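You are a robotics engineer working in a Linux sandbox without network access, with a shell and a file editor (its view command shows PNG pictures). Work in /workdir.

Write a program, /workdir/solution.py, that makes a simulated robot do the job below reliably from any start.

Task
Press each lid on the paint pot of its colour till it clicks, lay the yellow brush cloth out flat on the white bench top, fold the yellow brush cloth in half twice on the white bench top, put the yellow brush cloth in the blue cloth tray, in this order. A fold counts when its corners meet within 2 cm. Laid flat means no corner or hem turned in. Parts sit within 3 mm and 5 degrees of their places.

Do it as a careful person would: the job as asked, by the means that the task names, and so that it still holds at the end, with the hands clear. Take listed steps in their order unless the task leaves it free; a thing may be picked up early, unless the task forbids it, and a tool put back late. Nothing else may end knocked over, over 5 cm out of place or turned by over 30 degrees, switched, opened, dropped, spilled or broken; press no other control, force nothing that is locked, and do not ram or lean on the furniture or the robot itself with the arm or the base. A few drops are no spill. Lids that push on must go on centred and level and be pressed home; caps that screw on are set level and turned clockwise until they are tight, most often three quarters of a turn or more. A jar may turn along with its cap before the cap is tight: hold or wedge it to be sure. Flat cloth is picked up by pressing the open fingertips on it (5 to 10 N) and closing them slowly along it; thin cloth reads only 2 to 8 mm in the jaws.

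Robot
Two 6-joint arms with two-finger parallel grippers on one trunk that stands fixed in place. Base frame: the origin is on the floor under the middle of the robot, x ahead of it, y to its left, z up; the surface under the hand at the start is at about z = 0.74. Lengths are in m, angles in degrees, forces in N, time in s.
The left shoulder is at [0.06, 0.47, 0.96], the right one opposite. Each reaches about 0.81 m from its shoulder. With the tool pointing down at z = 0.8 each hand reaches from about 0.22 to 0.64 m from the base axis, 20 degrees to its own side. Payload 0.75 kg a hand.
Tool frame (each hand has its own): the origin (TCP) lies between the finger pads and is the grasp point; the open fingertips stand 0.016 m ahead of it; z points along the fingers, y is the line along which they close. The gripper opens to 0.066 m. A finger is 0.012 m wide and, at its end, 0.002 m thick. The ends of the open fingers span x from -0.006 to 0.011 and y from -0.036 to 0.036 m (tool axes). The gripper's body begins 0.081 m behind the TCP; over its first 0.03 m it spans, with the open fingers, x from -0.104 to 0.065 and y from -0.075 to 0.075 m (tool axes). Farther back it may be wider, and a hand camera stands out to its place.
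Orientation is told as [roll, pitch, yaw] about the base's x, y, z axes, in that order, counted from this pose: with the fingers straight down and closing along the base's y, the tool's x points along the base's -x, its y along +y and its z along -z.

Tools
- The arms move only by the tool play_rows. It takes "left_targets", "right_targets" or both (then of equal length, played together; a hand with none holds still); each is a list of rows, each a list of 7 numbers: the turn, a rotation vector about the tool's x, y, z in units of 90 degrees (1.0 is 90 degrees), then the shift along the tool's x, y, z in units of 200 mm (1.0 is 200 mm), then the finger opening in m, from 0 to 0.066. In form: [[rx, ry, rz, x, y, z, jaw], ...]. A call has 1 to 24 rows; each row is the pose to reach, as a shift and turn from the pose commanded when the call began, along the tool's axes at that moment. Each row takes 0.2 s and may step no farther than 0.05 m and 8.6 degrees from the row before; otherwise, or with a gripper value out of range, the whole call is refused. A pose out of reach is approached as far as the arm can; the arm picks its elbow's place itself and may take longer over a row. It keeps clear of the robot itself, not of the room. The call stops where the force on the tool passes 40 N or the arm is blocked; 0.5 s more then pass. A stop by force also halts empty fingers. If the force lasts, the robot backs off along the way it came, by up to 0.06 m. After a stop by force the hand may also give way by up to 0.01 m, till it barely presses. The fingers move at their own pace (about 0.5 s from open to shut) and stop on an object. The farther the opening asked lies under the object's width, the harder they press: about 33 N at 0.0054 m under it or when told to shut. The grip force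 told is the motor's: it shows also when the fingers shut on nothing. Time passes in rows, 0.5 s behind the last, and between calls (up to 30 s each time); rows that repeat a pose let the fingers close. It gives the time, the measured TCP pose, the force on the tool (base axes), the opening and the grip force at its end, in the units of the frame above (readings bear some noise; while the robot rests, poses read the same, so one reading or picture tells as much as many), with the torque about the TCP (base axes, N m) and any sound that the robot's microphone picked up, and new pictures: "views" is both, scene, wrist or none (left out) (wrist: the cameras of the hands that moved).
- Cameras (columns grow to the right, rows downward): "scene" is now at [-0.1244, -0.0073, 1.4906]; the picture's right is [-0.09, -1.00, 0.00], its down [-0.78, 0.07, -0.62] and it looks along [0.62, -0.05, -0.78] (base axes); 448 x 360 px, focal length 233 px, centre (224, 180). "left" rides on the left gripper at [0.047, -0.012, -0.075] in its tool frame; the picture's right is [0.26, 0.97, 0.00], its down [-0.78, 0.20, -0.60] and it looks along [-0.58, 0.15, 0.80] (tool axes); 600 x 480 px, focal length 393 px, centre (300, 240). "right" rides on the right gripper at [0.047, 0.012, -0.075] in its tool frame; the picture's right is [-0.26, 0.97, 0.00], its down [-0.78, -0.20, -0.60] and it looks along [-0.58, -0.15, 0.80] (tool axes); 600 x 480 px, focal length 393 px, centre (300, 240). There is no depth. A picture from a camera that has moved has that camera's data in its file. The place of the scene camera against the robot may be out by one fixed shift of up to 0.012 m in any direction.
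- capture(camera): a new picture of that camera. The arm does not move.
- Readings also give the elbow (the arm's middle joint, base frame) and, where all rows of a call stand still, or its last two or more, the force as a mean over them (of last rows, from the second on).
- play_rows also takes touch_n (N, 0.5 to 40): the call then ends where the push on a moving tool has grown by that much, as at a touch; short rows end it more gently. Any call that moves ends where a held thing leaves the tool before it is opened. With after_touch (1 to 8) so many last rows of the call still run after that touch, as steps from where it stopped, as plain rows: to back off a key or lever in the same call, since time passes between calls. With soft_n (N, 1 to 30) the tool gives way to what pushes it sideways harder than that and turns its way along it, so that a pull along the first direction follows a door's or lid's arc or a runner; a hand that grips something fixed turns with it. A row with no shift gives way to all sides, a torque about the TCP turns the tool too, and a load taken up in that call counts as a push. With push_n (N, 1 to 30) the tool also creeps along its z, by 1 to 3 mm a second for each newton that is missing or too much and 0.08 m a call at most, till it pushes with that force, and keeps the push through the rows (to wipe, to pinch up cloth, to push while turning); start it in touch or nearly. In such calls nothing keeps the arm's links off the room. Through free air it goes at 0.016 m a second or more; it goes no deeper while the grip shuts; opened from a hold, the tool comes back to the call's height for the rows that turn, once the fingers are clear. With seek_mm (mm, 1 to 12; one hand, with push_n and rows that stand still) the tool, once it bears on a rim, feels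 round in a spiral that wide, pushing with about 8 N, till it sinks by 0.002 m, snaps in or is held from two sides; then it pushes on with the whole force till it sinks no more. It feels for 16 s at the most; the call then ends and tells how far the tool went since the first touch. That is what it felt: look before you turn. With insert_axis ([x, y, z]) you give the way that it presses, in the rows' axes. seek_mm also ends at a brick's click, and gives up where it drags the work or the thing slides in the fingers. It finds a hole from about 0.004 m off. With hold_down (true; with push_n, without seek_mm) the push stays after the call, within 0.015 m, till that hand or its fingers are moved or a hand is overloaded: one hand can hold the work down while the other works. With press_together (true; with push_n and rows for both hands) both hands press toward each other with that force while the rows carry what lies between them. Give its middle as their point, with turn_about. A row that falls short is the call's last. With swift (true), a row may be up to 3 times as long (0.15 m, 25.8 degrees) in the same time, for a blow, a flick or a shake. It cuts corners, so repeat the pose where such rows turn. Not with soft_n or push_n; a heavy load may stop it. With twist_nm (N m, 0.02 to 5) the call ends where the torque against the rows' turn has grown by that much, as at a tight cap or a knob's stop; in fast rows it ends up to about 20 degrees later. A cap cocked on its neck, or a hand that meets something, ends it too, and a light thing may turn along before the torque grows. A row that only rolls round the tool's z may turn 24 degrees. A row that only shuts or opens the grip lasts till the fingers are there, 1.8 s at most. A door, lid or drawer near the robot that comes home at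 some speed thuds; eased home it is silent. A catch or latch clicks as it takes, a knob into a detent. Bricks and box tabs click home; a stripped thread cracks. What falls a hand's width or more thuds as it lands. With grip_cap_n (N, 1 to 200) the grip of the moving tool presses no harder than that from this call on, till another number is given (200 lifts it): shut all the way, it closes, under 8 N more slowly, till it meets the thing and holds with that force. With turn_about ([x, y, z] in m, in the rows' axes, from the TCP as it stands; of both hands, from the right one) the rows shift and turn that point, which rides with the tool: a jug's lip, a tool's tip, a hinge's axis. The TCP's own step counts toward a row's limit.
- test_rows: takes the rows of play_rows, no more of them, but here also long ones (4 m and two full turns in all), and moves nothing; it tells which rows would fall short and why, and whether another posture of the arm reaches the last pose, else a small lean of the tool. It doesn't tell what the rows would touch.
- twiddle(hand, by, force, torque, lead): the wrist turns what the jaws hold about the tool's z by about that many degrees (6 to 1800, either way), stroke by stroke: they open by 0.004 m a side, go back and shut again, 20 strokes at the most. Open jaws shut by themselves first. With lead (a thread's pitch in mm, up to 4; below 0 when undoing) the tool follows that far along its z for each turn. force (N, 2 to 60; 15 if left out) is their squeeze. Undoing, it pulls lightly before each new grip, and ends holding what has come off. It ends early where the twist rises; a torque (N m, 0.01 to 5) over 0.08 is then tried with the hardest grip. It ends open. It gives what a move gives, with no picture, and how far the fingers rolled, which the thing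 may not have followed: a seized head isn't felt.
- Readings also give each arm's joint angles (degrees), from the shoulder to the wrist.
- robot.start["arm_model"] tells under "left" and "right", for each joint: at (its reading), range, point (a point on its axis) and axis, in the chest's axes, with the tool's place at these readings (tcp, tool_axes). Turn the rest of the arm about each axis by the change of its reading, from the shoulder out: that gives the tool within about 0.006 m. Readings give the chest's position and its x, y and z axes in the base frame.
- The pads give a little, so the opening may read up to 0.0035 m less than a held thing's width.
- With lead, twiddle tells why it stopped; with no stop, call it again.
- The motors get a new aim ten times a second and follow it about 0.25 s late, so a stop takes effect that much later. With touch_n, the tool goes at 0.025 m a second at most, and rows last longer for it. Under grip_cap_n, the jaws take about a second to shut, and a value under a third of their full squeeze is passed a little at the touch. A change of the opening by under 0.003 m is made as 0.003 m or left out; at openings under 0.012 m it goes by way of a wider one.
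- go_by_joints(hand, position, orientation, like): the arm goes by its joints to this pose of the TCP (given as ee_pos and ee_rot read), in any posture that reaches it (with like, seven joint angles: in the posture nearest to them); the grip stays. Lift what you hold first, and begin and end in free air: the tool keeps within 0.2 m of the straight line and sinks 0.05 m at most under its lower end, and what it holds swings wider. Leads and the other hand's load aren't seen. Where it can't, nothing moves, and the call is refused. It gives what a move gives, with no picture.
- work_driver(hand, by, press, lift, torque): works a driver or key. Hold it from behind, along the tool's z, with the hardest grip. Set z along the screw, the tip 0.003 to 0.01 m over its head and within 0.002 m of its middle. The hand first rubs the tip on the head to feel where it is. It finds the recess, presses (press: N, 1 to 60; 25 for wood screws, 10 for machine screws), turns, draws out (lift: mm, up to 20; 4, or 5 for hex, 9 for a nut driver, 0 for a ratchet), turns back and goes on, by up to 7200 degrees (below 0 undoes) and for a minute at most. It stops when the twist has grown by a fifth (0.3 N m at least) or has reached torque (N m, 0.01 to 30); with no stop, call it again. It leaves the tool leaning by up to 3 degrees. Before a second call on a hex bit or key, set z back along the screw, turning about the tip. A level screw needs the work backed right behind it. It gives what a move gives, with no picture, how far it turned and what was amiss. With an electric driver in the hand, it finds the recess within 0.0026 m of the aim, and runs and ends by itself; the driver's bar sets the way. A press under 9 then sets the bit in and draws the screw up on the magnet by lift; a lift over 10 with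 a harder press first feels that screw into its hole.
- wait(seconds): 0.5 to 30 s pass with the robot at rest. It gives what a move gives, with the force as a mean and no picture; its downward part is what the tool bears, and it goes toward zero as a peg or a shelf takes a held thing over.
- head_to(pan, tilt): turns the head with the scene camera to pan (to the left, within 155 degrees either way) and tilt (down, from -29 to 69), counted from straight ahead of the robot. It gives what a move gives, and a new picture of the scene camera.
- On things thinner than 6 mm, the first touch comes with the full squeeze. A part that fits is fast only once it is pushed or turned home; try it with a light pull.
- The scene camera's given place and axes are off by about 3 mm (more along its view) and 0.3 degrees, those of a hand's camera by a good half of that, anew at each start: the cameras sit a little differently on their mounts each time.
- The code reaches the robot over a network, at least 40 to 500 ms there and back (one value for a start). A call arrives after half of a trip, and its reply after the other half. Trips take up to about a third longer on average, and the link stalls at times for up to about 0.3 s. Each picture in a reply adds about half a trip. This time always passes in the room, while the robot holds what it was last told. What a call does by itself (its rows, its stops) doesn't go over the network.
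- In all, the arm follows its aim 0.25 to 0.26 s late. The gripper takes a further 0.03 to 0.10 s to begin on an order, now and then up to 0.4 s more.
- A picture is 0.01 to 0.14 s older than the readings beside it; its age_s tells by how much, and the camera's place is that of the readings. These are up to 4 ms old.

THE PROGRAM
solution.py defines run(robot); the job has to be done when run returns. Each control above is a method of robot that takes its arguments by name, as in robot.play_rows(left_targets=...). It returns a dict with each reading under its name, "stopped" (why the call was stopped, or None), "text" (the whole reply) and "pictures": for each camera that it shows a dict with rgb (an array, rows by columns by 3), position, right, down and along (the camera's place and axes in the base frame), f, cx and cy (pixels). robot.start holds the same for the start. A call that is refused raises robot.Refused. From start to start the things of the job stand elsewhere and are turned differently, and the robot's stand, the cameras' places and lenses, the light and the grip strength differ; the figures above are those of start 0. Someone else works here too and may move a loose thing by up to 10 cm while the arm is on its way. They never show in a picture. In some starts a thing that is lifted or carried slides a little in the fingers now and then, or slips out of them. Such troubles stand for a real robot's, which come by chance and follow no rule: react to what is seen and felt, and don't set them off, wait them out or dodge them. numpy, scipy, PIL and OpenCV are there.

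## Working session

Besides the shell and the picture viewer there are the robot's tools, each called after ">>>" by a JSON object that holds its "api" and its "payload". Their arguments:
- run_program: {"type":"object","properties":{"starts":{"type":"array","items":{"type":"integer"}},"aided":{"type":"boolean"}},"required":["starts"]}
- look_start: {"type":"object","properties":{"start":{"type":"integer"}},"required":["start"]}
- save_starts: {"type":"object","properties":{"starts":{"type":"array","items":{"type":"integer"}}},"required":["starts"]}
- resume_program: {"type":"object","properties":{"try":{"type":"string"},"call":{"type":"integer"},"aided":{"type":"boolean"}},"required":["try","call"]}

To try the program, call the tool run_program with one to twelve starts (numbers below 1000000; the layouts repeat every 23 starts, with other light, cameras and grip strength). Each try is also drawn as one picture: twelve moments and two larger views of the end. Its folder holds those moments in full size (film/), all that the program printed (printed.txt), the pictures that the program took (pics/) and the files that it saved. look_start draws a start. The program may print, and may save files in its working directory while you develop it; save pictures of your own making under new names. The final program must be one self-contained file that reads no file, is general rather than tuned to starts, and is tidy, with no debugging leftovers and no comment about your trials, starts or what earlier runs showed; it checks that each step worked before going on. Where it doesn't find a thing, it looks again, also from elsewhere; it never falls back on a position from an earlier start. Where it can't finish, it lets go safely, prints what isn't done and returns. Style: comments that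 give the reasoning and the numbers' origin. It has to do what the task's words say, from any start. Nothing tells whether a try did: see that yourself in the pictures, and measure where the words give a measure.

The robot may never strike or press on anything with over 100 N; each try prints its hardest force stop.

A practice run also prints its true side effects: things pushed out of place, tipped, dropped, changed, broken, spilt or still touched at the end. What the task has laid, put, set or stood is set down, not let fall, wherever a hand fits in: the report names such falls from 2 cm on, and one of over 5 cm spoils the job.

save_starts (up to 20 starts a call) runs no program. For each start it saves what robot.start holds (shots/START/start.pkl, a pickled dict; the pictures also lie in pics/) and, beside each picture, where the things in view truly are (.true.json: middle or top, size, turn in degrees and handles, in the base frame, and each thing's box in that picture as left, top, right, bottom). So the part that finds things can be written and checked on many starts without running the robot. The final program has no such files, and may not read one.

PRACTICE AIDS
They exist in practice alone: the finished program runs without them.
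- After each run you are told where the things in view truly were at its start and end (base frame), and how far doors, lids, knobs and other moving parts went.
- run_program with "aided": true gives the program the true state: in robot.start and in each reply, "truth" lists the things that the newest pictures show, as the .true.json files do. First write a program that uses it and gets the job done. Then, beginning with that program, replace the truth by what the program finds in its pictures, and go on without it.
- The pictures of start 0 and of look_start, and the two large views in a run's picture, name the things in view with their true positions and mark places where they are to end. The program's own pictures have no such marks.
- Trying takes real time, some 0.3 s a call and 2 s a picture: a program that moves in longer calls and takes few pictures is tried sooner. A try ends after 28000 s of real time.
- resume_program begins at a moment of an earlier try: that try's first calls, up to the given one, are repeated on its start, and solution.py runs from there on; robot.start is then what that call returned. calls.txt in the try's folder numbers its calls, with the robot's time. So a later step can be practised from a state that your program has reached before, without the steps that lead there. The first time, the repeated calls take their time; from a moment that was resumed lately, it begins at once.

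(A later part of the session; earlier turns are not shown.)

```bash
cd /workdir; cat src/00_head.py src/10_arm.py
```

```text
"""Lids on the paint pots; brush cloth spread, folded twice and put in its tray."""
import itertools
import re
from contextlib import suppress

import cv2
import numpy as np
from scipy import ndimage

BENCH_Z = 0.74    # height of the bench top, from the robot's description
TIP = 0.016       # the fingertips stand this far ahead of the TCP
OPEN = 0.066      # widest opening of the jaws
UP = np.array([0.0, 0.0, 1.0])
FINGERS_DOWN = np.diag([-1.0, 1.0, -1.0])   # tool axes at roll = pitch = yaw = 0


class Setback(Exception):
    """An attempt at a step has failed; the message says why."""


# ---------------------------------------------------------------- geometry

def norm(v):
    return np.linalg.norm(v, axis=-1)


def unit(v):
    v = np.asarray(v, float)
    return v / np.maximum(norm(v), 1e-12)[..., None]


def turn(vector):
    """Rotation matrix of a rotation vector (radians)."""
    return cv2.Rodrigues(np.asarray(vector, float))[0]


def turn_vector(matrix):
    """Rotation vector of a matrix; unlike OpenCV's it is exact for tiny angles too."""
    skew = (matrix - matrix.T)[[2, 0, 1], [1, 2, 0]] / 2
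    sine, cosine = norm(skew), (np.trace(matrix) - 1) / 2
    if cosine < -0.99:
        return cv2.Rodrigues(matrix)[0].ravel()
    return skew if sine < 1e-9 else skew * np.arctan2(sine, cosine) / sine


def heading(degrees):
    """Level unit vector at this angle from the base's x."""
    return np.array([np.cos(np.radians(degrees)), np.sin(np.radians(degrees)), 0.0])


def bearing(v):
    return float(np.degrees(np.arctan2(v[1], v[0])))


def wrap(degrees, period=360):
    return (degrees + period / 2) % period - period / 2


def at_height(point, z):
    return np.array([point[0], point[1], z])


def tool_axes(yaw=0.0, tilt=0.0, toward=0.0):
    """Fingers down, closing across the bearing `yaw` (the way the hand's camera
    looks), then leaned by `tilt` so that they point out to the bearing `toward`."""
    return turn(np.radians(tilt) * heading(toward - 90)) @ turn(np.radians(yaw) * UP) @ FINGERS_DOWN


def lean_and_yaw(axes):
    """Split tool axes into the level rotation vector that leans the fingers, and the yaw."""
    across = np.cross(-UP, axes[:, 2])
    lean = unit(across) * np.arctan2(norm(across), -axes[2, 2])
    return lean, bearing(-(turn(-lean) @ axes)[:, 0])


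def axes_from_reading(angles):
    roll, pitch, yaw = np.radians(angles)
    return turn([0, 0, yaw]) @ turn([0, pitch, 0]) @ turn([roll, 0, 0]) @ FINGERS_DOWN


def reading_from_axes(axes):
    m = axes @ FINGERS_DOWN
    return np.degrees([np.arctan2(m[2, 1], m[2, 2]), -np.arcsin(m[2, 0]), np.arctan2(m[1, 0], m[0, 0])])


def blur(image, sigma):
    return cv2.GaussianBlur(image, (0, 0), sigma)


def disc(radius):
    size = 2 * int(round(radius)) + 1
    return cv2.getStructuringElement(cv2.MORPH_ELLIPSE, (size, size))


def grow(mask, radius):
    return cv2.dilate(mask.astype(np.uint8), disc(radius)) > 0


def shrink(mask, radius):
    return cv2.erode(mask.astype(np.uint8), disc(radius)) > 0


class Grid:
    """A plan of the bench: rows run along x, columns along y, `step` metres apart."""

    def __init__(self, x0, x1, y0, y1, step):
        self.origin, self.step = np.array([x0, y0]), step
        self.shape = (int((x1 - x0) / step), int((y1 - y0) / step))

    def cells(self, points):
        """(column, row) of points."""
        return ((np.asarray(points)[..., :2] - self.origin) / self.step)[..., ::-1]

    def points(self, cells, z=BENCH_Z):
        xy = np.asarray(cells, float)[..., ::-1] * self.step + self.origin
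        return np.concatenate([xy, np.full(xy.shape[:-1] + (1,), z)], -1)

    def everywhere(self, z=BENCH_Z):
        return self.points(np.indices(self.shape)[::-1].transpose(1, 2, 0), z)

    def read(self, image, points, outside=0.0):
        cells = self.cells(points)
        return ndimage.map_coordinates(np.asarray(image, np.float32), [cells[..., 1], cells[..., 0]],
                                       order=1, cval=outside)


def once(method):
    """Keep what a method without arguments returns."""
    def kept(self):
        known = self.__dict__.setdefault("known", {})
        if method not in known:
            known[method] = method(self)
        return known[method]
    return kept


class Picture:
    """A picture with its camera's place and axes (right, down, along) in the base frame."""

    def __init__(self, data, arm=None):
        self.rgb = np.asarray(data["rgb"])
        self.focal = data["f"]
        self.centre = np.array([data["cx"], data["cy"]]) - 0.5
        self.told = (np.array(data["position"], float), np.array([data["right"], data["down"], data["along"]]).T)
        self.position, self.axes = self.told
        self.arm = arm
        if arm is not None:
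            self.joints, self.width = arm.q.copy(), arm.width
            self.correct(arm.error)

    def correct(self, error):
        """Move a hand camera from where it was read to where it is, given the arm's errors."""
        read_tcp, read_axes = self.arm.forward(self.joints)
        self.tip, self.tool = self.arm.true_pose(self.joints, error)
        self.position = self.tip + self.tool @ (read_axes.T @ (self.told[0] - read_tcp) + error[11:14] - TIP * UP)
        self.axes = self.tool @ turn(error[14:17]) @ read_axes.T @ self.told[1]

    def pixels(self, points):
        local = (points - self.position) @ self.axes
        return local[..., :2] / np.maximum(local[..., 2:], 1e-3) * self.focal + self.centre

    def rays(self, pixels):
        flat = (np.asarray(pixels, float) - self.centre) / self.focal
        return np.concatenate([flat, np.ones(flat.shape[:-1] + (1,))], -1) @ self.axes.T

    def on_level(self, pixels, z=BENCH_Z):
        """Where the rays through these pixels meet the height z."""
        rays = self.rays(pixels)
        return self.position + rays * (z - self.position[2]) / np.minimum(rays[..., 2:], -1e-3)

    def from_above(self, image, grid, z=BENCH_Z):
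        """`image` (of this picture's size) as a plan of the level z; 0 where it shows nothing."""
        pixels = self.pixels(grid.everywhere(z)).astype(np.float32)
        return cv2.remap(np.asarray(image, np.float32), pixels.clip(-9, 9999), None, cv2.INTER_LINEAR)

    @once
    def smooth(self):
        return blur(self.rgb.astype(np.float32), 0.7)

    @once
    def hidden(self):
        """1 where the hand's own open fingers are in the way."""
        if self.arm is None or self.width < OPEN / 2:
            return np.zeros(self.rgb.shape[:2], np.float32)
        return self.arm.fingers.astype(np.float32)

    @once
    def balanced(self):
        """Colours as shares of the bench's white, which takes out exposure and colour cast.
        The bench fills the brightest part of every picture that is used."""
        image = self.rgb.astype(np.float32)
        least = blur(image, 1.5).min(2)
        low, high = np.percentile(least, [80, 97])
        return image / image[(least >= low) & (least <= high)].mean(0).clip(1)

    def tinted(self):
        """Colours freed of the camera's cast alone; this also serves where no bench is in view."""
        if self.arm is None:
            return self.balanced()
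        return self.rgb.astype(np.float32) / self.arm.white


# ---------------------------------------------------------------- the arms

JOINTS = [0, 1, 3, 4, 5, 6]   # of the seven that are listed, the third doesn't move
UPPER_ARM, FOREARM, HAND = 0.306, 0.3, 0.2   # lengths from arm_model; the hand's is wrist to TCP
# Corners of the gripper's body from the fingertips, in tool axes, as described.
BODY = np.array([[x, y, -0.081 - TIP] for x in (-0.104, 0.065) for y in (-0.075, 0.075)])
# The hand as balls (x, y, z from the fingertips in tool axes, radius), taken from pictures of it:
# fingers, their rail, the camera, the box opposite, and the wrist.
BALLS = np.array([[0, 0, -0.035, 0.028], [0.003, 0, -0.07, 0.04], [0, -0.055, -0.105, 0.028], [0, 0.055, -0.105, 0.028],
                  [0.052, 0, -0.1, 0.018], [-0.085, 0, -0.135, 0.033], [-0.01, 0, -0.13, 0.04], [0, 0, -0.18, 0.035],
                  [0, 0, -0.225, 0.04]])
ROBOT_FRONT, ROBOT_FRONT_TOP = 0.185, 0.94   # test_rows keeps those corners ahead of this x, up to this z
# How the soft joints answer, measured as command minus reading on the resting arm:
STIFFNESS = np.array([43.0, 265.0, 227.0, 10.0, 37.0, 10.4])   # N m per radian
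FRICTION = np.radians([0.24, 0.65, 0.44, 0.0, 0.08, 0.3])      # lag behind the last movement
SAG = np.radians([0.0, 2.36, 1.7, 0.0, 6.0, 0.0])              # per metre of the hand's lever
# Spread of the errors in the readings: six joint zeros, shift (3) and lean (2) of the
# arm's foot, shift (3) and turn (3) of the camera on its mount. They follow the
# description: tool 2 to 6 degrees and some mm off, cameras about 2 mm and 0.2 degrees.
ERROR_SPREAD = np.r_[np.radians([1.5, 0.7, 0.9, 4, 3, 4]), 0.005, 0.005, 0.003, np.radians([0.3, 0.3]),
                     [0.0015] * 3, np.radians([0.2] * 3)]


def balls(position, axes):
    return position + BALLS[:, :3] @ axes.T


def gap(first, second):
    """The room between two hands at these poses."""
    return (norm(balls(*first)[:, None] - balls(*second)) - BALLS[:, 3] - BALLS[:, 3:]).min()


class Arm:
    """One arm's kinematics and state. Joint vectors are motor readings in radians;
    poses are true ones, of the point between the fingertips, unless they come from forward()."""

    def __init__(self, side, start):
        model, chest = start["arm_model"][side], np.array(start["chest position"])
        self.side = side
        self.sign = 1 if side == "left" else -1
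        self.at = np.radians(model["at"])[JOINTS]
        self.limits = np.radians(model["range"])[JOINTS]
        self.joint_axes = unit(np.array(model["axis"])[JOINTS])
        self.joint_points = np.array(model["point"])[JOINTS] + chest
        self.tcp = np.array(model["tcp"]) + chest
        self.tool = turn(turn_vector(np.array(model["tool_axes"]).T @ FINGERS_DOWN)) @ FINGERS_DOWN
        self.shoulder = self.joint_points[1]
        self.error = np.zeros(len(ERROR_SPREAD))
        self.read(start)
        self.aim = self.q.copy()             # joints that the arm is meant to stand at
        self.command = self.forward(self.q)  # the pose that the next rows count from
        self.jaw = OPEN                      # opening asked for
        self.push = np.zeros(3)              # force that the tool is meant to press with
        self.white = self.fingers = None     # its camera's white, and the pixels of the open fingers

    def chain(self, q):
        """Each joint's axis and point, and the tool's pose, at joint angles q."""
        rotation, shift, axes, points = np.eye(3), np.zeros(3), [], []
        for axis, point, angle in zip(self.joint_axes, self.joint_points, q - self.at):
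            axes.append(rotation @ axis)
            points.append(rotation @ point + shift)
            step = turn(axes[-1] * angle)
            rotation, shift = step @ rotation, step @ (shift - points[-1]) + points[-1]
        return np.array(axes), np.array(points), rotation @ self.tcp + shift, rotation @ self.tool

    def forward(self, q):
        return self.chain(q)[2:]

    def inverse(self, position, axes, q):
        """Joints near q that give this pose (Newton's method), or None."""
        for _ in range(25):
            joint_axes, points, tcp, tool = self.chain(q)
            miss = np.r_[position - tcp, turn_vector(axes @ tool.T)]
            if norm(miss) < 1e-5:
                return q
            jacobian = np.hstack([np.cross(joint_axes, tcp - points), joint_axes]).T
            step = np.linalg.solve(jacobian.T @ jacobian + 1e-7 * np.eye(6), jacobian.T @ miss)
            q = q + step * min(1.0, 0.6 / max(abs(step)))
        return None

    def true_pose(self, q, error=None):
        error = self.error if error is None else error
        position, axes = self.forward(q + error[:6])
        lean = turn([error[9], error[10], 0])
        return self.shoulder + error[6:9] + lean @ (position + TIP * axes[:, 2] - self.shoulder), lean @ axes

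    def joints_for(self, position, axes, near=None):
        """Readings at which the tool truly has this pose, or None if it is out of reach."""
        lean = turn([self.error[9], self.error[10], 0])
        position = self.shoulder + lean.T @ (position - self.shoulder - self.error[6:9])
        axes = lean.T @ axes
        position = position - TIP * axes[:, 2]
        wrist = position - HAND * axes[:, 2] - self.shoulder
        if norm(wrist) > UPPER_ARM + FOREARM - 0.004:
            return None
        if near is None:
            way = self.sign * bearing(wrist)
            near = np.radians([-way, 20, 80, 0, 70, wrap(self.sign * bearing(axes[:, 1]) - self.sign * 90 - way)])
        q = self.inverse(position, axes, near + self.error[:6])
        if q is None:
            return None
        q = q - self.error[:6]
        room = np.radians(2)   # left for the sag and friction allowances
        return q if np.all((q > self.limits[:, 0] + room) & (q < self.limits[:, 1] - room)) else None

    def reaches(self, position, fingers):
        """Whether the tips can be at `position` with the fingers along these directions, short of a
        straight elbow, with the upper arm within 77 degrees of upright (its stop is at 81) and the
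        wrist bent by less than 115 (its stop is at 126)."""
        wrist = position - (HAND + TIP) * fingers - self.shoulder - self.error[6:9]
        span = norm(wrist)
        bend = np.arccos(np.clip((UPPER_ARM ** 2 + span ** 2 - FOREARM ** 2) / (2 * UPPER_ARM * span), -1, 1))
        slope = np.arctan2(norm(wrist[..., :2]), wrist[..., 2])
        along = (unit(wrist[..., :2]) * fingers[..., :2]).sum(-1) * np.sin(slope + bend) + fingers[..., 2] * np.cos(slope + bend)
        return (span < 0.595) & (slope - bend < np.radians(77)) & (along > np.cos(np.radians(115)))

    def can(self, position, axes):
        """Whether the hand can take this pose, with its body clear of the robot's own, the wrist's
        roll short of its stops, and the wrist bent: rows can't lead through a straight one."""
        body = position + BODY @ axes.T
        clear = np.all((body[:, 0] > ROBOT_FRONT) | (body[:, 2] > ROBOT_FRONT_TOP))
        rolled = abs(wrap(lean_and_yaw(axes)[1] - self.outward(position)))
        if not (clear and rolled < 150 and self.reaches(position, axes[:, 2])):
            return False
        q = self.joints_for(position, axes)
        return q is not None and q[4] > np.radians(14)

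    def leaned_to_reach(self, position, axes):
        """`axes` leaned outward by the least that brings `position` within reach, or None."""
        pivot, fingers = heading(self.outward(position) - 90), axes[:, 2]
        angles = np.radians(np.arange(0, 90, 0.5))[:, None]
        leaned = (fingers * np.cos(angles) + np.cross(pivot, fingers) * np.sin(angles)
                  + pivot * (pivot @ fingers) * (1 - np.cos(angles)))
        fine = self.reaches(position, leaned)
        return turn(pivot * angles[fine.argmax()]) @ axes if fine.any() else None

    def command_for(self, q, moving=0.0, push=np.zeros(3)):
        """The pose to ask for so that the soft joints end up at q, pressing with `push`."""
        axes, points, tcp, tool = self.chain(q)
        weight = np.cross(tcp - 0.14 * tool[:, 2] - points, -UP)
        pressing = np.cross(tcp + TIP * tool[:, 2] - points, push)
        return self.forward(q - SAG * (axes * weight).sum(1) + FRICTION * moving
                            + (axes * pressing).sum(1) / STIFFNESS)

    def as_numbers(self, position, axes, jaw, push, before=None):
        """Position (3), lean (3), yaw, jaw and push (3) in one vector that can be interpolated.
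        The yaw is kept within half a turn of the arm's own bearing, as the wrist's roll is."""
        numbers = np.zeros(11) if before is None else before.copy()
        for part, value in ((slice(0, 3), position), (7, jaw), (slice(8, 11), push)):
            if value is not None:
                numbers[part] = value
        if axes is not None:
            numbers[3:6], yaw = lean_and_yaw(axes)
            numbers[6] = np.radians(self.outward(numbers) + wrap(yaw - self.outward(numbers)))
        return numbers

    def read(self, reply):
        key = self.side + "_"
        # The pose is told more finely than the joints are.
        told = np.radians(reply[key + "joint angles"])[JOINTS]
        fine = self.inverse(np.array(reply[key + "ee_pos"]), axes_from_reading(reply[key + "ee_rot"]), told)
        self.q = fine if fine is not None and max(abs(fine - told)) < 0.05 else told
        self.width = reply[key + "width"]
        self.force = np.array(reply.get(key + "mean force", reply[key + "force"]))

    @property
    def position(self):
        return self.true_pose(self.q)[0]

    @property
    def axes(self):
        return self.true_pose(self.q)[1]

    @property
    def aimed(self):
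        return self.true_pose(self.aim)

    def outward(self, point):
        """Bearing of a point as seen from the shoulder."""
        return bearing(np.asarray(point)[:2] - self.shoulder[:2])


class Way:
    """A waypoint; what is left out stays as it was."""

    def __init__(self, position=None, axes=None, jaw=None, push=None):
        self.position, self.axes, self.jaw, self.push = position, axes, jaw, push


class Rig:
    """The robot, moved and read in true base coordinates."""

    def __init__(self, robot):
        self.robot = robot
        self.left, self.right = self.arms = [Arm(side, robot.start) for side in ("left", "right")]
        self.reply = robot.start
        self.heard = ""

    def other(self, arm):
        return self.right if arm is self.left else self.left

    def take(self, reply):
        self.reply = reply
        self.heard += str(reply.get("heard", ""))
        for arm in self.arms:
            arm.read(reply)
        return reply

    def wait(self, seconds=0.5):
        self.take(self.robot.wait(seconds=seconds))

    def look(self, arm=None):
        """A picture from this arm's camera, or from the scene camera."""
        name = arm.side if arm else "scene"
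        return Picture(self.robot.capture(camera=name)["pictures"][name], arm)

    def swing(self, arm, position, axes):
        """Go by the joints, through free air. This also tells exactly what is commanded."""
        position = np.asarray(position, float)
        axes = arm.leaned_to_reach(position, axes)
        q = None if axes is None else arm.joints_for(position, axes)
        if q is None:
            raise Setback("a pose is out of reach")
        self.swing_to(arm, q, 2)

    def keep_apart(self, paths):
        """The robot lets its hands run into each other, so their paths ({arm: joints}) are checked here."""
        steps = max(map(len, paths.values()))
        poses = [[arm.aimed] + [arm.true_pose(q) for q in paths[arm]] if arm in paths else [arm.aimed] * (steps + 1)
                 for arm in self.arms]
        gaps = [gap(*pair) for pair in zip(*poses)]
        if min(gaps) < min(0.004, gaps[0] - 0.002):
            raise Setback("the hands would touch each other")

    def swing_to(self, arm, q, halvings):
        self.keep_apart({arm: np.linspace(arm.aim, q, 20)})
        command = arm.command_for(q)
        like = np.zeros(7)
        like[JOINTS] = np.degrees(q)
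        try:
            self.take(self.robot.go_by_joints(hand=arm.side, position=command[0].tolist(),
                                              orientation=reading_from_axes(command[1]).tolist(), like=like.tolist()))
        except self.robot.Refused as refusal:
            if not halvings:
                raise Setback(str(refusal)) from refusal
            # A wide arc is refused for straying from the straight line; its halves stray less.
            self.swing_to(arm, (arm.aim + q) / 2, halvings - 1)
            self.swing_to(arm, q, halvings - 1)
        arm.aim, arm.command, arm.push = q, command, np.zeros(3)

    def move(self, ways, speed=0.15, **options):
        """Lead one or both arms ({arm: [Way, ...]}) along straight lines, in step with each
        other; a hand leans outward where it must to reach."""
        rows = {arm: [] for arm in ways}
        joints = {arm: arm.aim for arm in ways}
        moving = {arm: np.zeros(6) for arm in ways}
        state = {arm: arm.as_numbers(*arm.aimed, arm.jaw, arm.push) for arm in ways}
        for leg in zip(*ways.values()):
            goal = {arm: arm.as_numbers(way.position, way.axes, way.jaw, way.push, state[arm])
                    for arm, way in zip(ways, leg)}
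            change = np.abs([goal[arm] - state[arm] for arm in ways])
            # A row lasts 0.2 s. It turns by 6 degrees and adds 3 N at most; in slow moves the
            # jaws go 6 mm a row.
            count = int(np.ceil(max(norm(change[:, :3]).max() / (0.2 * speed), norm(change[:, 3:7]).max() / 0.105,
                                    change[:, 7].max() / 0.006 * (speed < 0.1), change[:, 8:].max() / 3, 0.5)))
            for arm in ways:
                for now in np.linspace(state[arm], goal[arm], count + 1)[1:]:
                    axes = arm.leaned_to_reach(now[:3], turn(now[3:6]) @ turn(now[6] * UP) @ FINGERS_DOWN)
                    q = None if axes is None else arm.joints_for(now[:3], axes, joints[arm])
                    if q is None:
                        raise Setback("a pose is out of reach")
                    # Friction turns round within about 0.15 degrees of a joint's movement.
                    moving[arm] = np.clip(moving[arm] + (q - joints[arm]) / np.radians(0.15), -1, 1)
                    joints[arm] = q
                    rows[arm].append((arm.command_for(q, moving[arm], now[8:]), now[7], q, now[8:]))
            state = goal
        self.keep_apart({arm: [row[2] for row in played] for arm, played in rows.items()})
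        # Let the arm catch up, then drop the friction allowance, or it would creep on.
        for arm, played in rows.items():
            _, jaw, q, push = played[-1]
            played += [played[-1], (arm.command_for(q, 0.0, push), jaw, q, push)]
        self.play(rows, **options)

    def play(self, rows, **options):
        """Play rows of (commanded pose, jaw, aimed joints, push), 24 to a call."""
        while any(rows.values()):
            rows = self.within_limits(rows, 3 if options.get("swift") else 1)
            targets = {}
            for arm, played in rows.items():
                origin, frame = arm.command
                targets[arm.side + "_targets"] = [
                    [*(turn_vector(frame.T @ axes) / (np.pi / 2)).tolist(),
                     *(frame.T @ (position - origin) / 0.2).tolist(), float(np.clip(jaw, 0, OPEN))]
                    for (position, axes), jaw, _, _ in played[:24]]
            reply = self.take(self.robot.play_rows(**targets, **options))
            # A call also ends when the fingers lose touch with something. That is no reason to
            # stay there; what they hold is told by their opening afterwards.
            lost = re.search(r"row (\d+).*left the tool", reply["stopped"] or "")
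            done = int(lost[1]) if lost else 24
            for arm, played in rows.items():
                arm.command, arm.jaw, arm.aim, arm.push = played[:done][-1]
                if reply["stopped"]:
                    arm.command = arm.forward(arm.q)
            if not lost and (reply["stopped"] or "out of reach" in reply["text"]):
                for arm in rows:
                    arm.aim, arm.command, arm.push = arm.q.copy(), arm.forward(arm.q), np.zeros(3)
                raise Setback(reply["stopped"] or "an arm couldn't follow its path")
            rows = {arm: played[min(done, len(played) - bool(lost)):] for arm, played in rows.items()}

    @staticmethod
    def within_limits(rows, factor):
        """Split rows that would step farther than the 0.05 m and 8.6 degrees allowed."""
        out = {arm: [] for arm in rows}
        before = {arm: arm.command for arm in rows}
        for step in zip(*rows.values()):
            change = {arm: (row[0][0] - before[arm][0], turn_vector(before[arm][1].T @ row[0][1]))
                      for arm, row in zip(rows, step)}
            count = int(max(max(norm(shift) / 0.049, np.degrees(norm(twist)) / 8.4)
                            for shift, twist in change.values()) / factor) + 1
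            for arm, row in zip(rows, step):
                (position, axes), (shift, twist) = before[arm], change[arm]
                out[arm] += [((position + shift * k / count, axes @ turn(twist * k / count)), *row[1:])
                             for k in range(1, count + 1)]
                before[arm] = row[0]
        return out

    def go(self, arm, position=None, axes=None, jaw=None, push=None, **options):
        self.move({arm: [Way(position, axes, jaw, push)]}, **options)

    def open(self, *arms):
        """Open the jaws where they are, whatever the pose."""
        self.play({arm: [(arm.command, OPEN, arm.aim, np.zeros(3))] * 3 for arm in arms})

    def shift(self, arm, vector, **options):
        self.go(arm, arm.aimed[0] + np.asarray(vector), **options)

    def rise(self, arm, height, **options):
        if arm.aimed[0][2] < height - 0.001:
            self.go(arm, at_height(arm.aimed[0], height), **options)

    def travel(self, arm, position, axes, height, jaw=None, speed=0.15):
        """Up to `height` at least, across, and down to `position`."""
        start = arm.aimed[0]
        self.move({arm: [Way(at_height(start, max(height, start[2]))),
                                Way(at_height(position, max(height, position[2])), axes, jaw), Way(position)]}, speed)

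    def settle(self, *arms, within=0.001):
        """Nudge joints that friction has left short of their aim."""
        for _ in range(3):
            if all(norm(arm.position - arm.aimed[0]) < within for arm in arms):
                return
            rows = {}
            for arm in arms:
                moving = np.clip((arm.aim - arm.q) / np.radians(0.12), -1.15, 1.15)
                rows[arm] = [(arm.command_for(arm.aim, share * moving), arm.jaw, arm.aim, np.zeros(3))
                             for share in (1, 1, 1, 0)]
            self.play(rows)
```

```bash
cd /workdir; cat src/50_see.py src/52_outline.py src/55_hold.py
```

```text
# ---------------------------------------------------------------- seeing the cloth and the room for it

PLAN = Grid(0.16, 0.86, -0.8, 0.6, 0.002)
CLOTH_LEVEL = BENCH_Z + 0.002


def is_wood(colours):
    """Blue lies 0.11 to 0.27 under red and green on the board and 0.03 at most on the bench;
    unlike on a green lid, red is about as strong as green."""
    red, green, blue = colours.transpose(2, 0, 1)
    return (np.minimum(red, green) - blue > 0.065 * (red + 0.03)) & (red > 0.9 * green)


def is_blue(colours):
    """Blue leads red by 0.25 of its own strength or more on the tray, and by 0.05 at most on the bench."""
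    return colours[..., 2] - colours[..., 0] > 0.17 * (colours.max(-1) + 0.08)


def largest(mask):
    labels, count = ndimage.label(mask)
    return labels == 1 + np.bincount(labels.ravel())[1:].argmax() if count else mask


def cloth_pixels(picture, lead=0.28):
    """Where a picture shows cloth, and where the black robot hides what is behind.
    Red's lead over blue is 0.3 to 0.75 of it on the cloth, and about 0.2 on wood. Green lies
    0.66 to 1 of the way from blue to red on the cloth, 0.6 on wood and 0.5 on cork; it may
    pass red where that is overexposed."""
    red, green, blue = blur(picture.tinted(), 1.0).transpose(2, 0, 1)
    hue = (green - blue) / np.maximum(red - blue, 0.01)
    yellow = (hue > 0.63) & ((hue < 1.2) | (picture.smooth()[..., 0] > 245))
    cloth = (np.maximum(red, green) - blue > lead * (red + 0.05)) & yellow & (picture.hidden() < 0.5)
    cloth = shrink(grow(shrink(cloth, 1), 3), 2)
    dark = np.maximum(np.maximum(red, green), blue) < 0.2
    return cloth, (picture.hidden() > 0.5) | (grow(shrink(dark, 3), 6) & ~cloth)


def cloth_plan(pictures, level=CLOTH_LEVEL, lead=0.28):
    """On the plan: where all the pictures that see a place show cloth, and what they see."""
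    cloth, seen = np.ones(PLAN.shape, bool), np.zeros(PLAN.shape, bool)
    for picture in pictures:
        yellow, hidden = cloth_pixels(picture, lead)
        shows = picture.from_above(~hidden, PLAN, level) > 0.99
        cloth &= ~shows | (picture.from_above(yellow, PLAN, level) > 0.5)
        seen |= shows
    return cloth & seen, seen


def joint_plan(pictures, scene):
    """The hands' pictures give the outline. The coarser scene picture, shifted to agree with them, fills
    in what they don't see, and slopes that are bleached from where they look."""
    (cloth, seen), rough = cloth_plan(pictures), largest(cloth_plan([scene])[0])
    if (cloth & rough).any():
        shift = np.argwhere(largest(cloth)).mean(0) - np.argwhere(rough & seen).mean(0)
        rough = ndimage.shift(rough, shift.clip(-12, 12).round(), order=0)
    pale = cloth_plan(pictures, lead=0.1)[0]
    return cloth | (rough & ~seen) | (pale & grow(shrink(pale & ~cloth, 1), 2) & grow(rough, 2))


def spots(mask):
    return PLAN.points(np.argwhere(mask)[:, ::-1])


def way_in(points, tip):
    return unit(points[norm(points - tip) < 0.05].mean(0) - tip)


def tip_of(points, direction):
    """The end of these points in a direction, and the way from there into the cloth."""
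    reach = points @ direction
    tip = points[(reach > reach.max() - 0.002) & (norm(points - points[reach.argmax()]) < 0.02)].mean(0)
    return tip, way_in(points, tip)


def box_in(pictures, test, level, within):
    """Corners of the rectangle round the largest patch, between these two y, whose colour passes
    `test` in any of the pictures (glare may bleach it in the others); None if there is none."""
    places = PLAN.everywhere(level)
    mask = np.zeros(PLAN.shape, bool)
    for picture in pictures:
        cloth, hidden = cloth_pixels(picture)
        passes = test(blur(picture.balanced(), 1.0)) & ~hidden & ~grow(cloth, 4)
        mask |= (picture.from_above(passes, PLAN, level) > 0.5) & (unit(places - picture.position)[..., 2] < -0.45)
    mask &= (places[..., 1] > within[0]) & (places[..., 1] < within[1])
    patch = largest(grow(shrink(mask, 3), 3))   # drops fringes and thin paint marks
    if patch.sum() * PLAN.step ** 2 < 0.005:
        return None
    return PLAN.points(cv2.boxPoints(cv2.minAreaRect(np.argwhere(patch)[:, ::-1].astype(np.float32))))


def has_size(corners, size, tolerance):
    return corners is not None and max(abs(np.sort(norm(np.diff(corners[:3], axis=0))) - size)) < tolerance


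LONG, SHORT = 0.415, 0.294   # the cloth's sides, measured in pictures of it lying flat
LAYER = 0.002                # what each layer adds to the height, by the jaws' readings
AHEAD, LEFT = heading(0), heading(90)


class Corner:
    """A corner of the outline, from lines fitted to the two edges that meet in it."""

    def __init__(self, outline, outward):
        self.point = tip_of(outline.points, outward)[0] + 0.002 * outward
        self.clean = False
        away = outline.border - self.point
        near = (norm(away) > 0.025) & (norm(away) < 0.1)
        normals, offsets, rough = [], [], 0.0
        for side in (1, -1):
            points = outline.border[near & (side * np.cross(outward, away)[:, 2] > 0), :2]
            if len(points) < 8:
                return
            normal = np.linalg.svd(points - points.mean(0))[2][1]
            normals.append(normal * np.sign(normal @ outward[:2]))
            offsets.append((points @ normals[-1]).mean() + PLAN.step / 2)
            rough = max(rough, (points @ normal).std())
        meeting = at_height(np.linalg.lstsq(normals, offsets, rcond=0.1)[0], BENCH_Z)
        # A flat corner is square within 9 degrees, its edges are straight within 2.8 mm, and they meet
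        # within 9 mm of its tip, which blur rounds off. The smallest tuck takes off 12 mm.
        square = abs(normals[0] @ normals[1]) < np.sin(np.radians(12))
        self.clean = square and rough < 0.0032 and abs((meeting - self.point) @ outward) < 0.0108
        if self.clean:
            self.point = meeting - 0.003 * outward


class Outline:
    """The cloth as it lies, from above."""

    def __init__(self, mask):
        self.mask = ndimage.binary_fill_holes(largest(mask))
        self.points = spots(self.mask)
        if len(self.points) < 500:
            raise Setback("the cloth isn't seen")
        self.depth = ndimage.distance_transform_edt(self.mask)[self.mask] * PLAN.step   # of each point
        self.border = self.points[self.depth < 1.2 * PLAN.step]
        self.share = len(self.points) * PLAN.step ** 2 / (LONG * SHORT)   # of the cloth's whole area
        box = cv2.boxPoints(cv2.minAreaRect(self.points[:, :2].astype(np.float32)))
        self.yaw = wrap(bearing(box[1] - box[0]), 90)
        self.middle = at_height(box.mean(0), BENCH_Z)
        self.ahead, self.across = heading(self.yaw), heading(self.yaw + 90)
        self.size = np.array([np.ptp(self.points @ way) for way in (self.ahead, self.across)]) + PLAN.step
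        # Keys are (end, side): near -1 or far 1, right -1 or left 1.
        self.corners = {(end, side): Corner(self, unit(end * self.ahead + side * self.across))
                        for end in (-1, 1) for side in (1, -1)}

    def corner(self, end, side):
        return self.corners[end, side].point

    def widest(self):
        return self.points[self.depth.argmax()]

    def tips(self):
        """Its pointed places, sharpest first, each with the way into the cloth. Round a free
        corner a quarter of a circle is cloth, round the end of a fold a third or more."""
        circle = disc(0.024 / PLAN.step).astype(np.float32)
        share = np.where(self.mask, cv2.filter2D(self.mask.astype(np.float32), -1, circle / circle.sum()), 1)
        sharp = (share == ndimage.minimum_filter(share, 25)) & (share < 0.36)
        return [(tip, way_in(self.points, tip)) for tip in spots(sharp)[share[sharp].argsort()]]

    def chord(self, through, along, width=0.02):
        """The two ends of the cloth on a line, averaged over a band this wide."""
        offsets = self.points - through
        aside, ends = offsets @ np.cross(UP, along), []
        for line in np.arange(-width / 2, width / 2, 0.004) + 0.002:
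            reach = offsets[abs(aside - line) < 0.002] @ along
            if len(reach):
                ends.append([reach.min(), reach.max()])
        if not ends:
            raise Setback("the cloth is out of shape")
        return through + np.outer(np.mean(ends, axis=0), along)

    def width(self, end):
        return norm(self.corner(end, 1) - self.corner(end, -1))

    def clean_end(self, end):
        """Whether the near or far end is a whole short side with both its corners."""
        return self.corners[end, 1].clean and self.corners[end, -1].clean and abs(self.width(end) - SHORT) < 0.022

    def is_flat(self):
        """A hem that is turned in by a finger's width already costs 4 % of the area."""
        whole = all(norm(self.corner(1, side) - self.corner(-1, side)) > LONG - 0.014 for side in (1, -1))
        return whole and self.clean_end(1) and self.clean_end(-1) and self.share > 0.97


# ---------------------------------------------------------------- handling cloth

OVER_ALL = 0.83   # fingertips at this height clear the pots and the heaped cloth


def facing(arm, point, lean=0.0, aside=0.0):
    """Tool axes with fingers and camera turned outward, toward `point`."""
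    way = arm.outward(point) + aside
    return tool_axes(way, lean, way)


def side_on(arm, inward):
    """Closing along x, so that the jaws lie in the plane of a cloth that hangs between the hands,
    with the fingers leaning toward the other hand."""
    return tool_axes(-90 * arm.sign, inward, -90 * arm.sign)


def on_bench(point, axes):
    """Fingertip position at which the lowest edge of the leaning fingertips touches `point`."""
    edge = np.interp(-axes[2, 0], [-0.1, 0.1], [-0.006, 0.011])
    return at_height(point, BENCH_Z + 0.001) - edge * axes[:, 0]


def grips(arm, point, yaws, leans=(0, 5, 10, -10, 15, -15, 20, -20, 25, 30, 35, 40, 45)):
    """The poses for pinching at `point`, the most upright first. The hand leans only about
    its closing line, so that both fingertips touch."""
    for lean, yaw in itertools.product(leans, yaws):
        axes = tool_axes(yaw, lean, yaw)
        if arm.can(on_bench(point, axes), axes):
            yield on_bench(point, axes), axes


def first(poses):
    for pose in poses:
        return pose
    raise Setback("the cloth is out of reach")


def grip_along(arm, point, closing, **options):
    """The pose that closes along this direction at `point`, with the camera looking outward."""
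    outward = arm.outward(point)
    yaw = outward + wrap(bearing(closing) + 90 - outward, 180)
    return first(pose for off in (0, 6, -6, 12, -12, 20, -20) for pose in grips(arm, point, [yaw + off], **options))


def holding(arm, least=0.00015):
    """Shut on nothing the jaws read 0, on a mere edge some tenths of a mm, on a layer 1 to 2 mm."""
    return arm.jaw == 0 and arm.width > least


def still_held(*arms):
    if not all(map(holding, arms)):
        raise Setback("the cloth isn't in the fingers")


def hover(rig, holds, jaw):
    """Bring the fingertips just over the poses {arm: (position, axes)}."""
    rig.move({arm: [Way(at_height(arm.aimed[0], max(arm.aimed[0][2], OVER_ALL))),
                    Way(at_height(position, OVER_ALL), axes, jaw), Way(position + 0.02 * UP)]
              for arm, (position, axes) in holds.items()})
    rig.settle(*holds, within=0.0015)


def pinch(rig, holds, force=7.0, opening=OPEN, toward=None):
    """Press the open fingertips on the cloth and shut them slowly, pressing 2 N harder as the cloth
    gathers. It is too stiff to buckle over less than about 5 cm, so the jaws open wide. With `toward`
    ({arm: direction}) the hands follow their jaws, so that the finger on that side stands still."""
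    hover(rig, holds, opening)
    rig.move({arm: [Way(position), Way(push=-force * UP)] for arm, (position, _) in holds.items()}, speed=0.04)
    slide = {arm: opening / 2 * unit(at_height(axes[:, 1], 0)) * np.sign(axes[:, 1] @ toward[arm]) if toward else 0
             for arm, (_, axes) in holds.items()}
    count = int(round(opening / 0.006))
    # The arm follows its aim one row later than the jaws do.
    rig.move({arm: [Way(position + min(1, (k + 1) / count) * slide[arm], jaw=opening * (1 - k / count),
                        push=-(force + 2 * k / count) * UP) for k in range(count + 1)]
              for arm, (position, _) in holds.items()})
    rig.move({arm: [Way(push=0 * UP), Way(position + slide[arm] + 0.015 * UP)]
              for arm, (position, _) in holds.items()}, speed=0.05)


def stroke(arm, room, choices):
    """Poses along the first of these strokes (from, to) that a hand can make. It leans only where
    it must, for a leaning hand's camera comes as low as the pots."""
    for start, end in choices:
        paths = [[next(grips(arm, point, [yaw]), None) for point in np.linspace(start, end, 4)]
                 for yaw in arm.outward((start + end) / 2) + np.array([0, 30, -30, 60, -60])]
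        paths = [path for path in paths if all(path)]
        if paths and (room is None or room.is_clear(np.linspace(start, end, 12), 0.03)):
            return min(paths, key=lambda path: max(axes[2, 2] for _, axes in path))
    raise Setback("the cloth is out of reach")


def drag(rig, strokes, force=5.0, jaw=0.004):
    """Slide the cloth, with all its layers, under fingertips, which grip it better than the bench does."""
    hover(rig, {arm: path[0] for arm, path in strokes.items()}, jaw)
    rig.move({arm: [Way(path[0][0]), Way(push=-force * UP), *(Way(*pose) for pose in path[1:]),
                    Way(push=0 * UP), Way(path[-1][0] + 0.02 * UP)] for arm, path in strokes.items()}, speed=0.06)


def abreast(rig, apart, inward=15.0):
    """A stance: for each hand its place from the middle between them, and its axes."""
    return {arm: (arm.sign * apart / 2 * LEFT, side_on(arm, inward)) for arm in rig.arms}


def turned(stance, rotation):
    return {arm: (rotation @ offset, rotation @ axes) for arm, (offset, axes) in stance.items()}


def lead(rig, *stations, **options):
    """Lead the hands through stations of (middle, stance)."""
    rig.move({arm: [Way(np.array(middle) + stance[arm][0], stance[arm][1]) for middle, stance in stations]
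              for arm in stations[0][1]}, **options)


def lay(rig, stance, start, end, length, level=BENCH_Z):
    """Lower a cloth that hangs by `length`, so that it lands at `start` and trails behind the hands.
    Their path bulges (a superellipse of power 1.4), which draws the part that has landed taut."""
    start, end = at_height(start, level), at_height(end, level)
    path = [(start + (end - start) * max(1 - share ** 1.4, 0) ** (1 / 1.4) + share * length * UP, stance)
            for share in (1 + 0.03 / length, 1, 0.95, 0.85, 0.7, 0.5, 0.3, 0.16)]
    lead(rig, path[0])
    rig.wait(1)
    still_held(*stance)
    lead(rig, *path[1:], speed=0.12)


def lift_off(rig, *arms, jaw=0.03):
    """Open, and draw the fingers back along their own length."""
    rig.move({arm: [Way(jaw=jaw), Way(arm.aimed[0] - 0.05 * arm.aimed[1][:, 2])] for arm in arms}, speed=0.1)
    rig.move({arm: [Way(at_height(arm.aimed[0], max(arm.aimed[0][2], 0.88)), jaw=OPEN)] for arm in arms})


def put_down(rig, lane):
    """Lay whatever the hands hold in the lane, and take them away."""
    holders = [arm for arm in rig.arms if holding(arm)]
    with suppress(Setback):
        if len(holders) == 2:
            stance = abreast(rig, 0.2, 20)
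            lead(rig, ([0.4, lane, 1.05], stance), ([0.48, lane, 0.8], stance))
        elif holders:
            arm = holders[0]
            park(rig, rig.other(arm))
            # Its tail lands first and stays clear of the heap, to be picked up by again.
            rig.rise(arm, 1.0)
            rig.swing(arm, [0.33, lane, 1.23], facing(arm, [0.33, lane]))
            rig.go(arm, [0.52, lane + 0.02 * arm.sign, 0.79], facing(arm, [0.52, lane], 10))
    with suppress(Setback):
        rig.open(*rig.arms)
    for arm in rig.arms * 2:   # one may be in the other's way at first
        with suppress(Setback):
            park(rig, arm)


def look_at_cloth(rig, lane):
    """Each hand's fingers hide a part that the other sees; the scene camera fills in the rest."""
    rig.move({arm: [Way(at_height(arm.aimed[0], max(arm.aimed[0][2], 0.9)), jaw=OPEN)] for arm in rig.arms})
    for arm in sorted(rig.arms, key=lambda arm: -arm.sign * (arm.aimed[0][1] - lane)):
        rig.swing(arm, [0.38, lane + arm.sign * 0.3, 1.04], side_on(arm, -10))
    rig.wait()
    return Outline(joint_plan([rig.look(arm) for arm in rig.arms], rig.look()))
```

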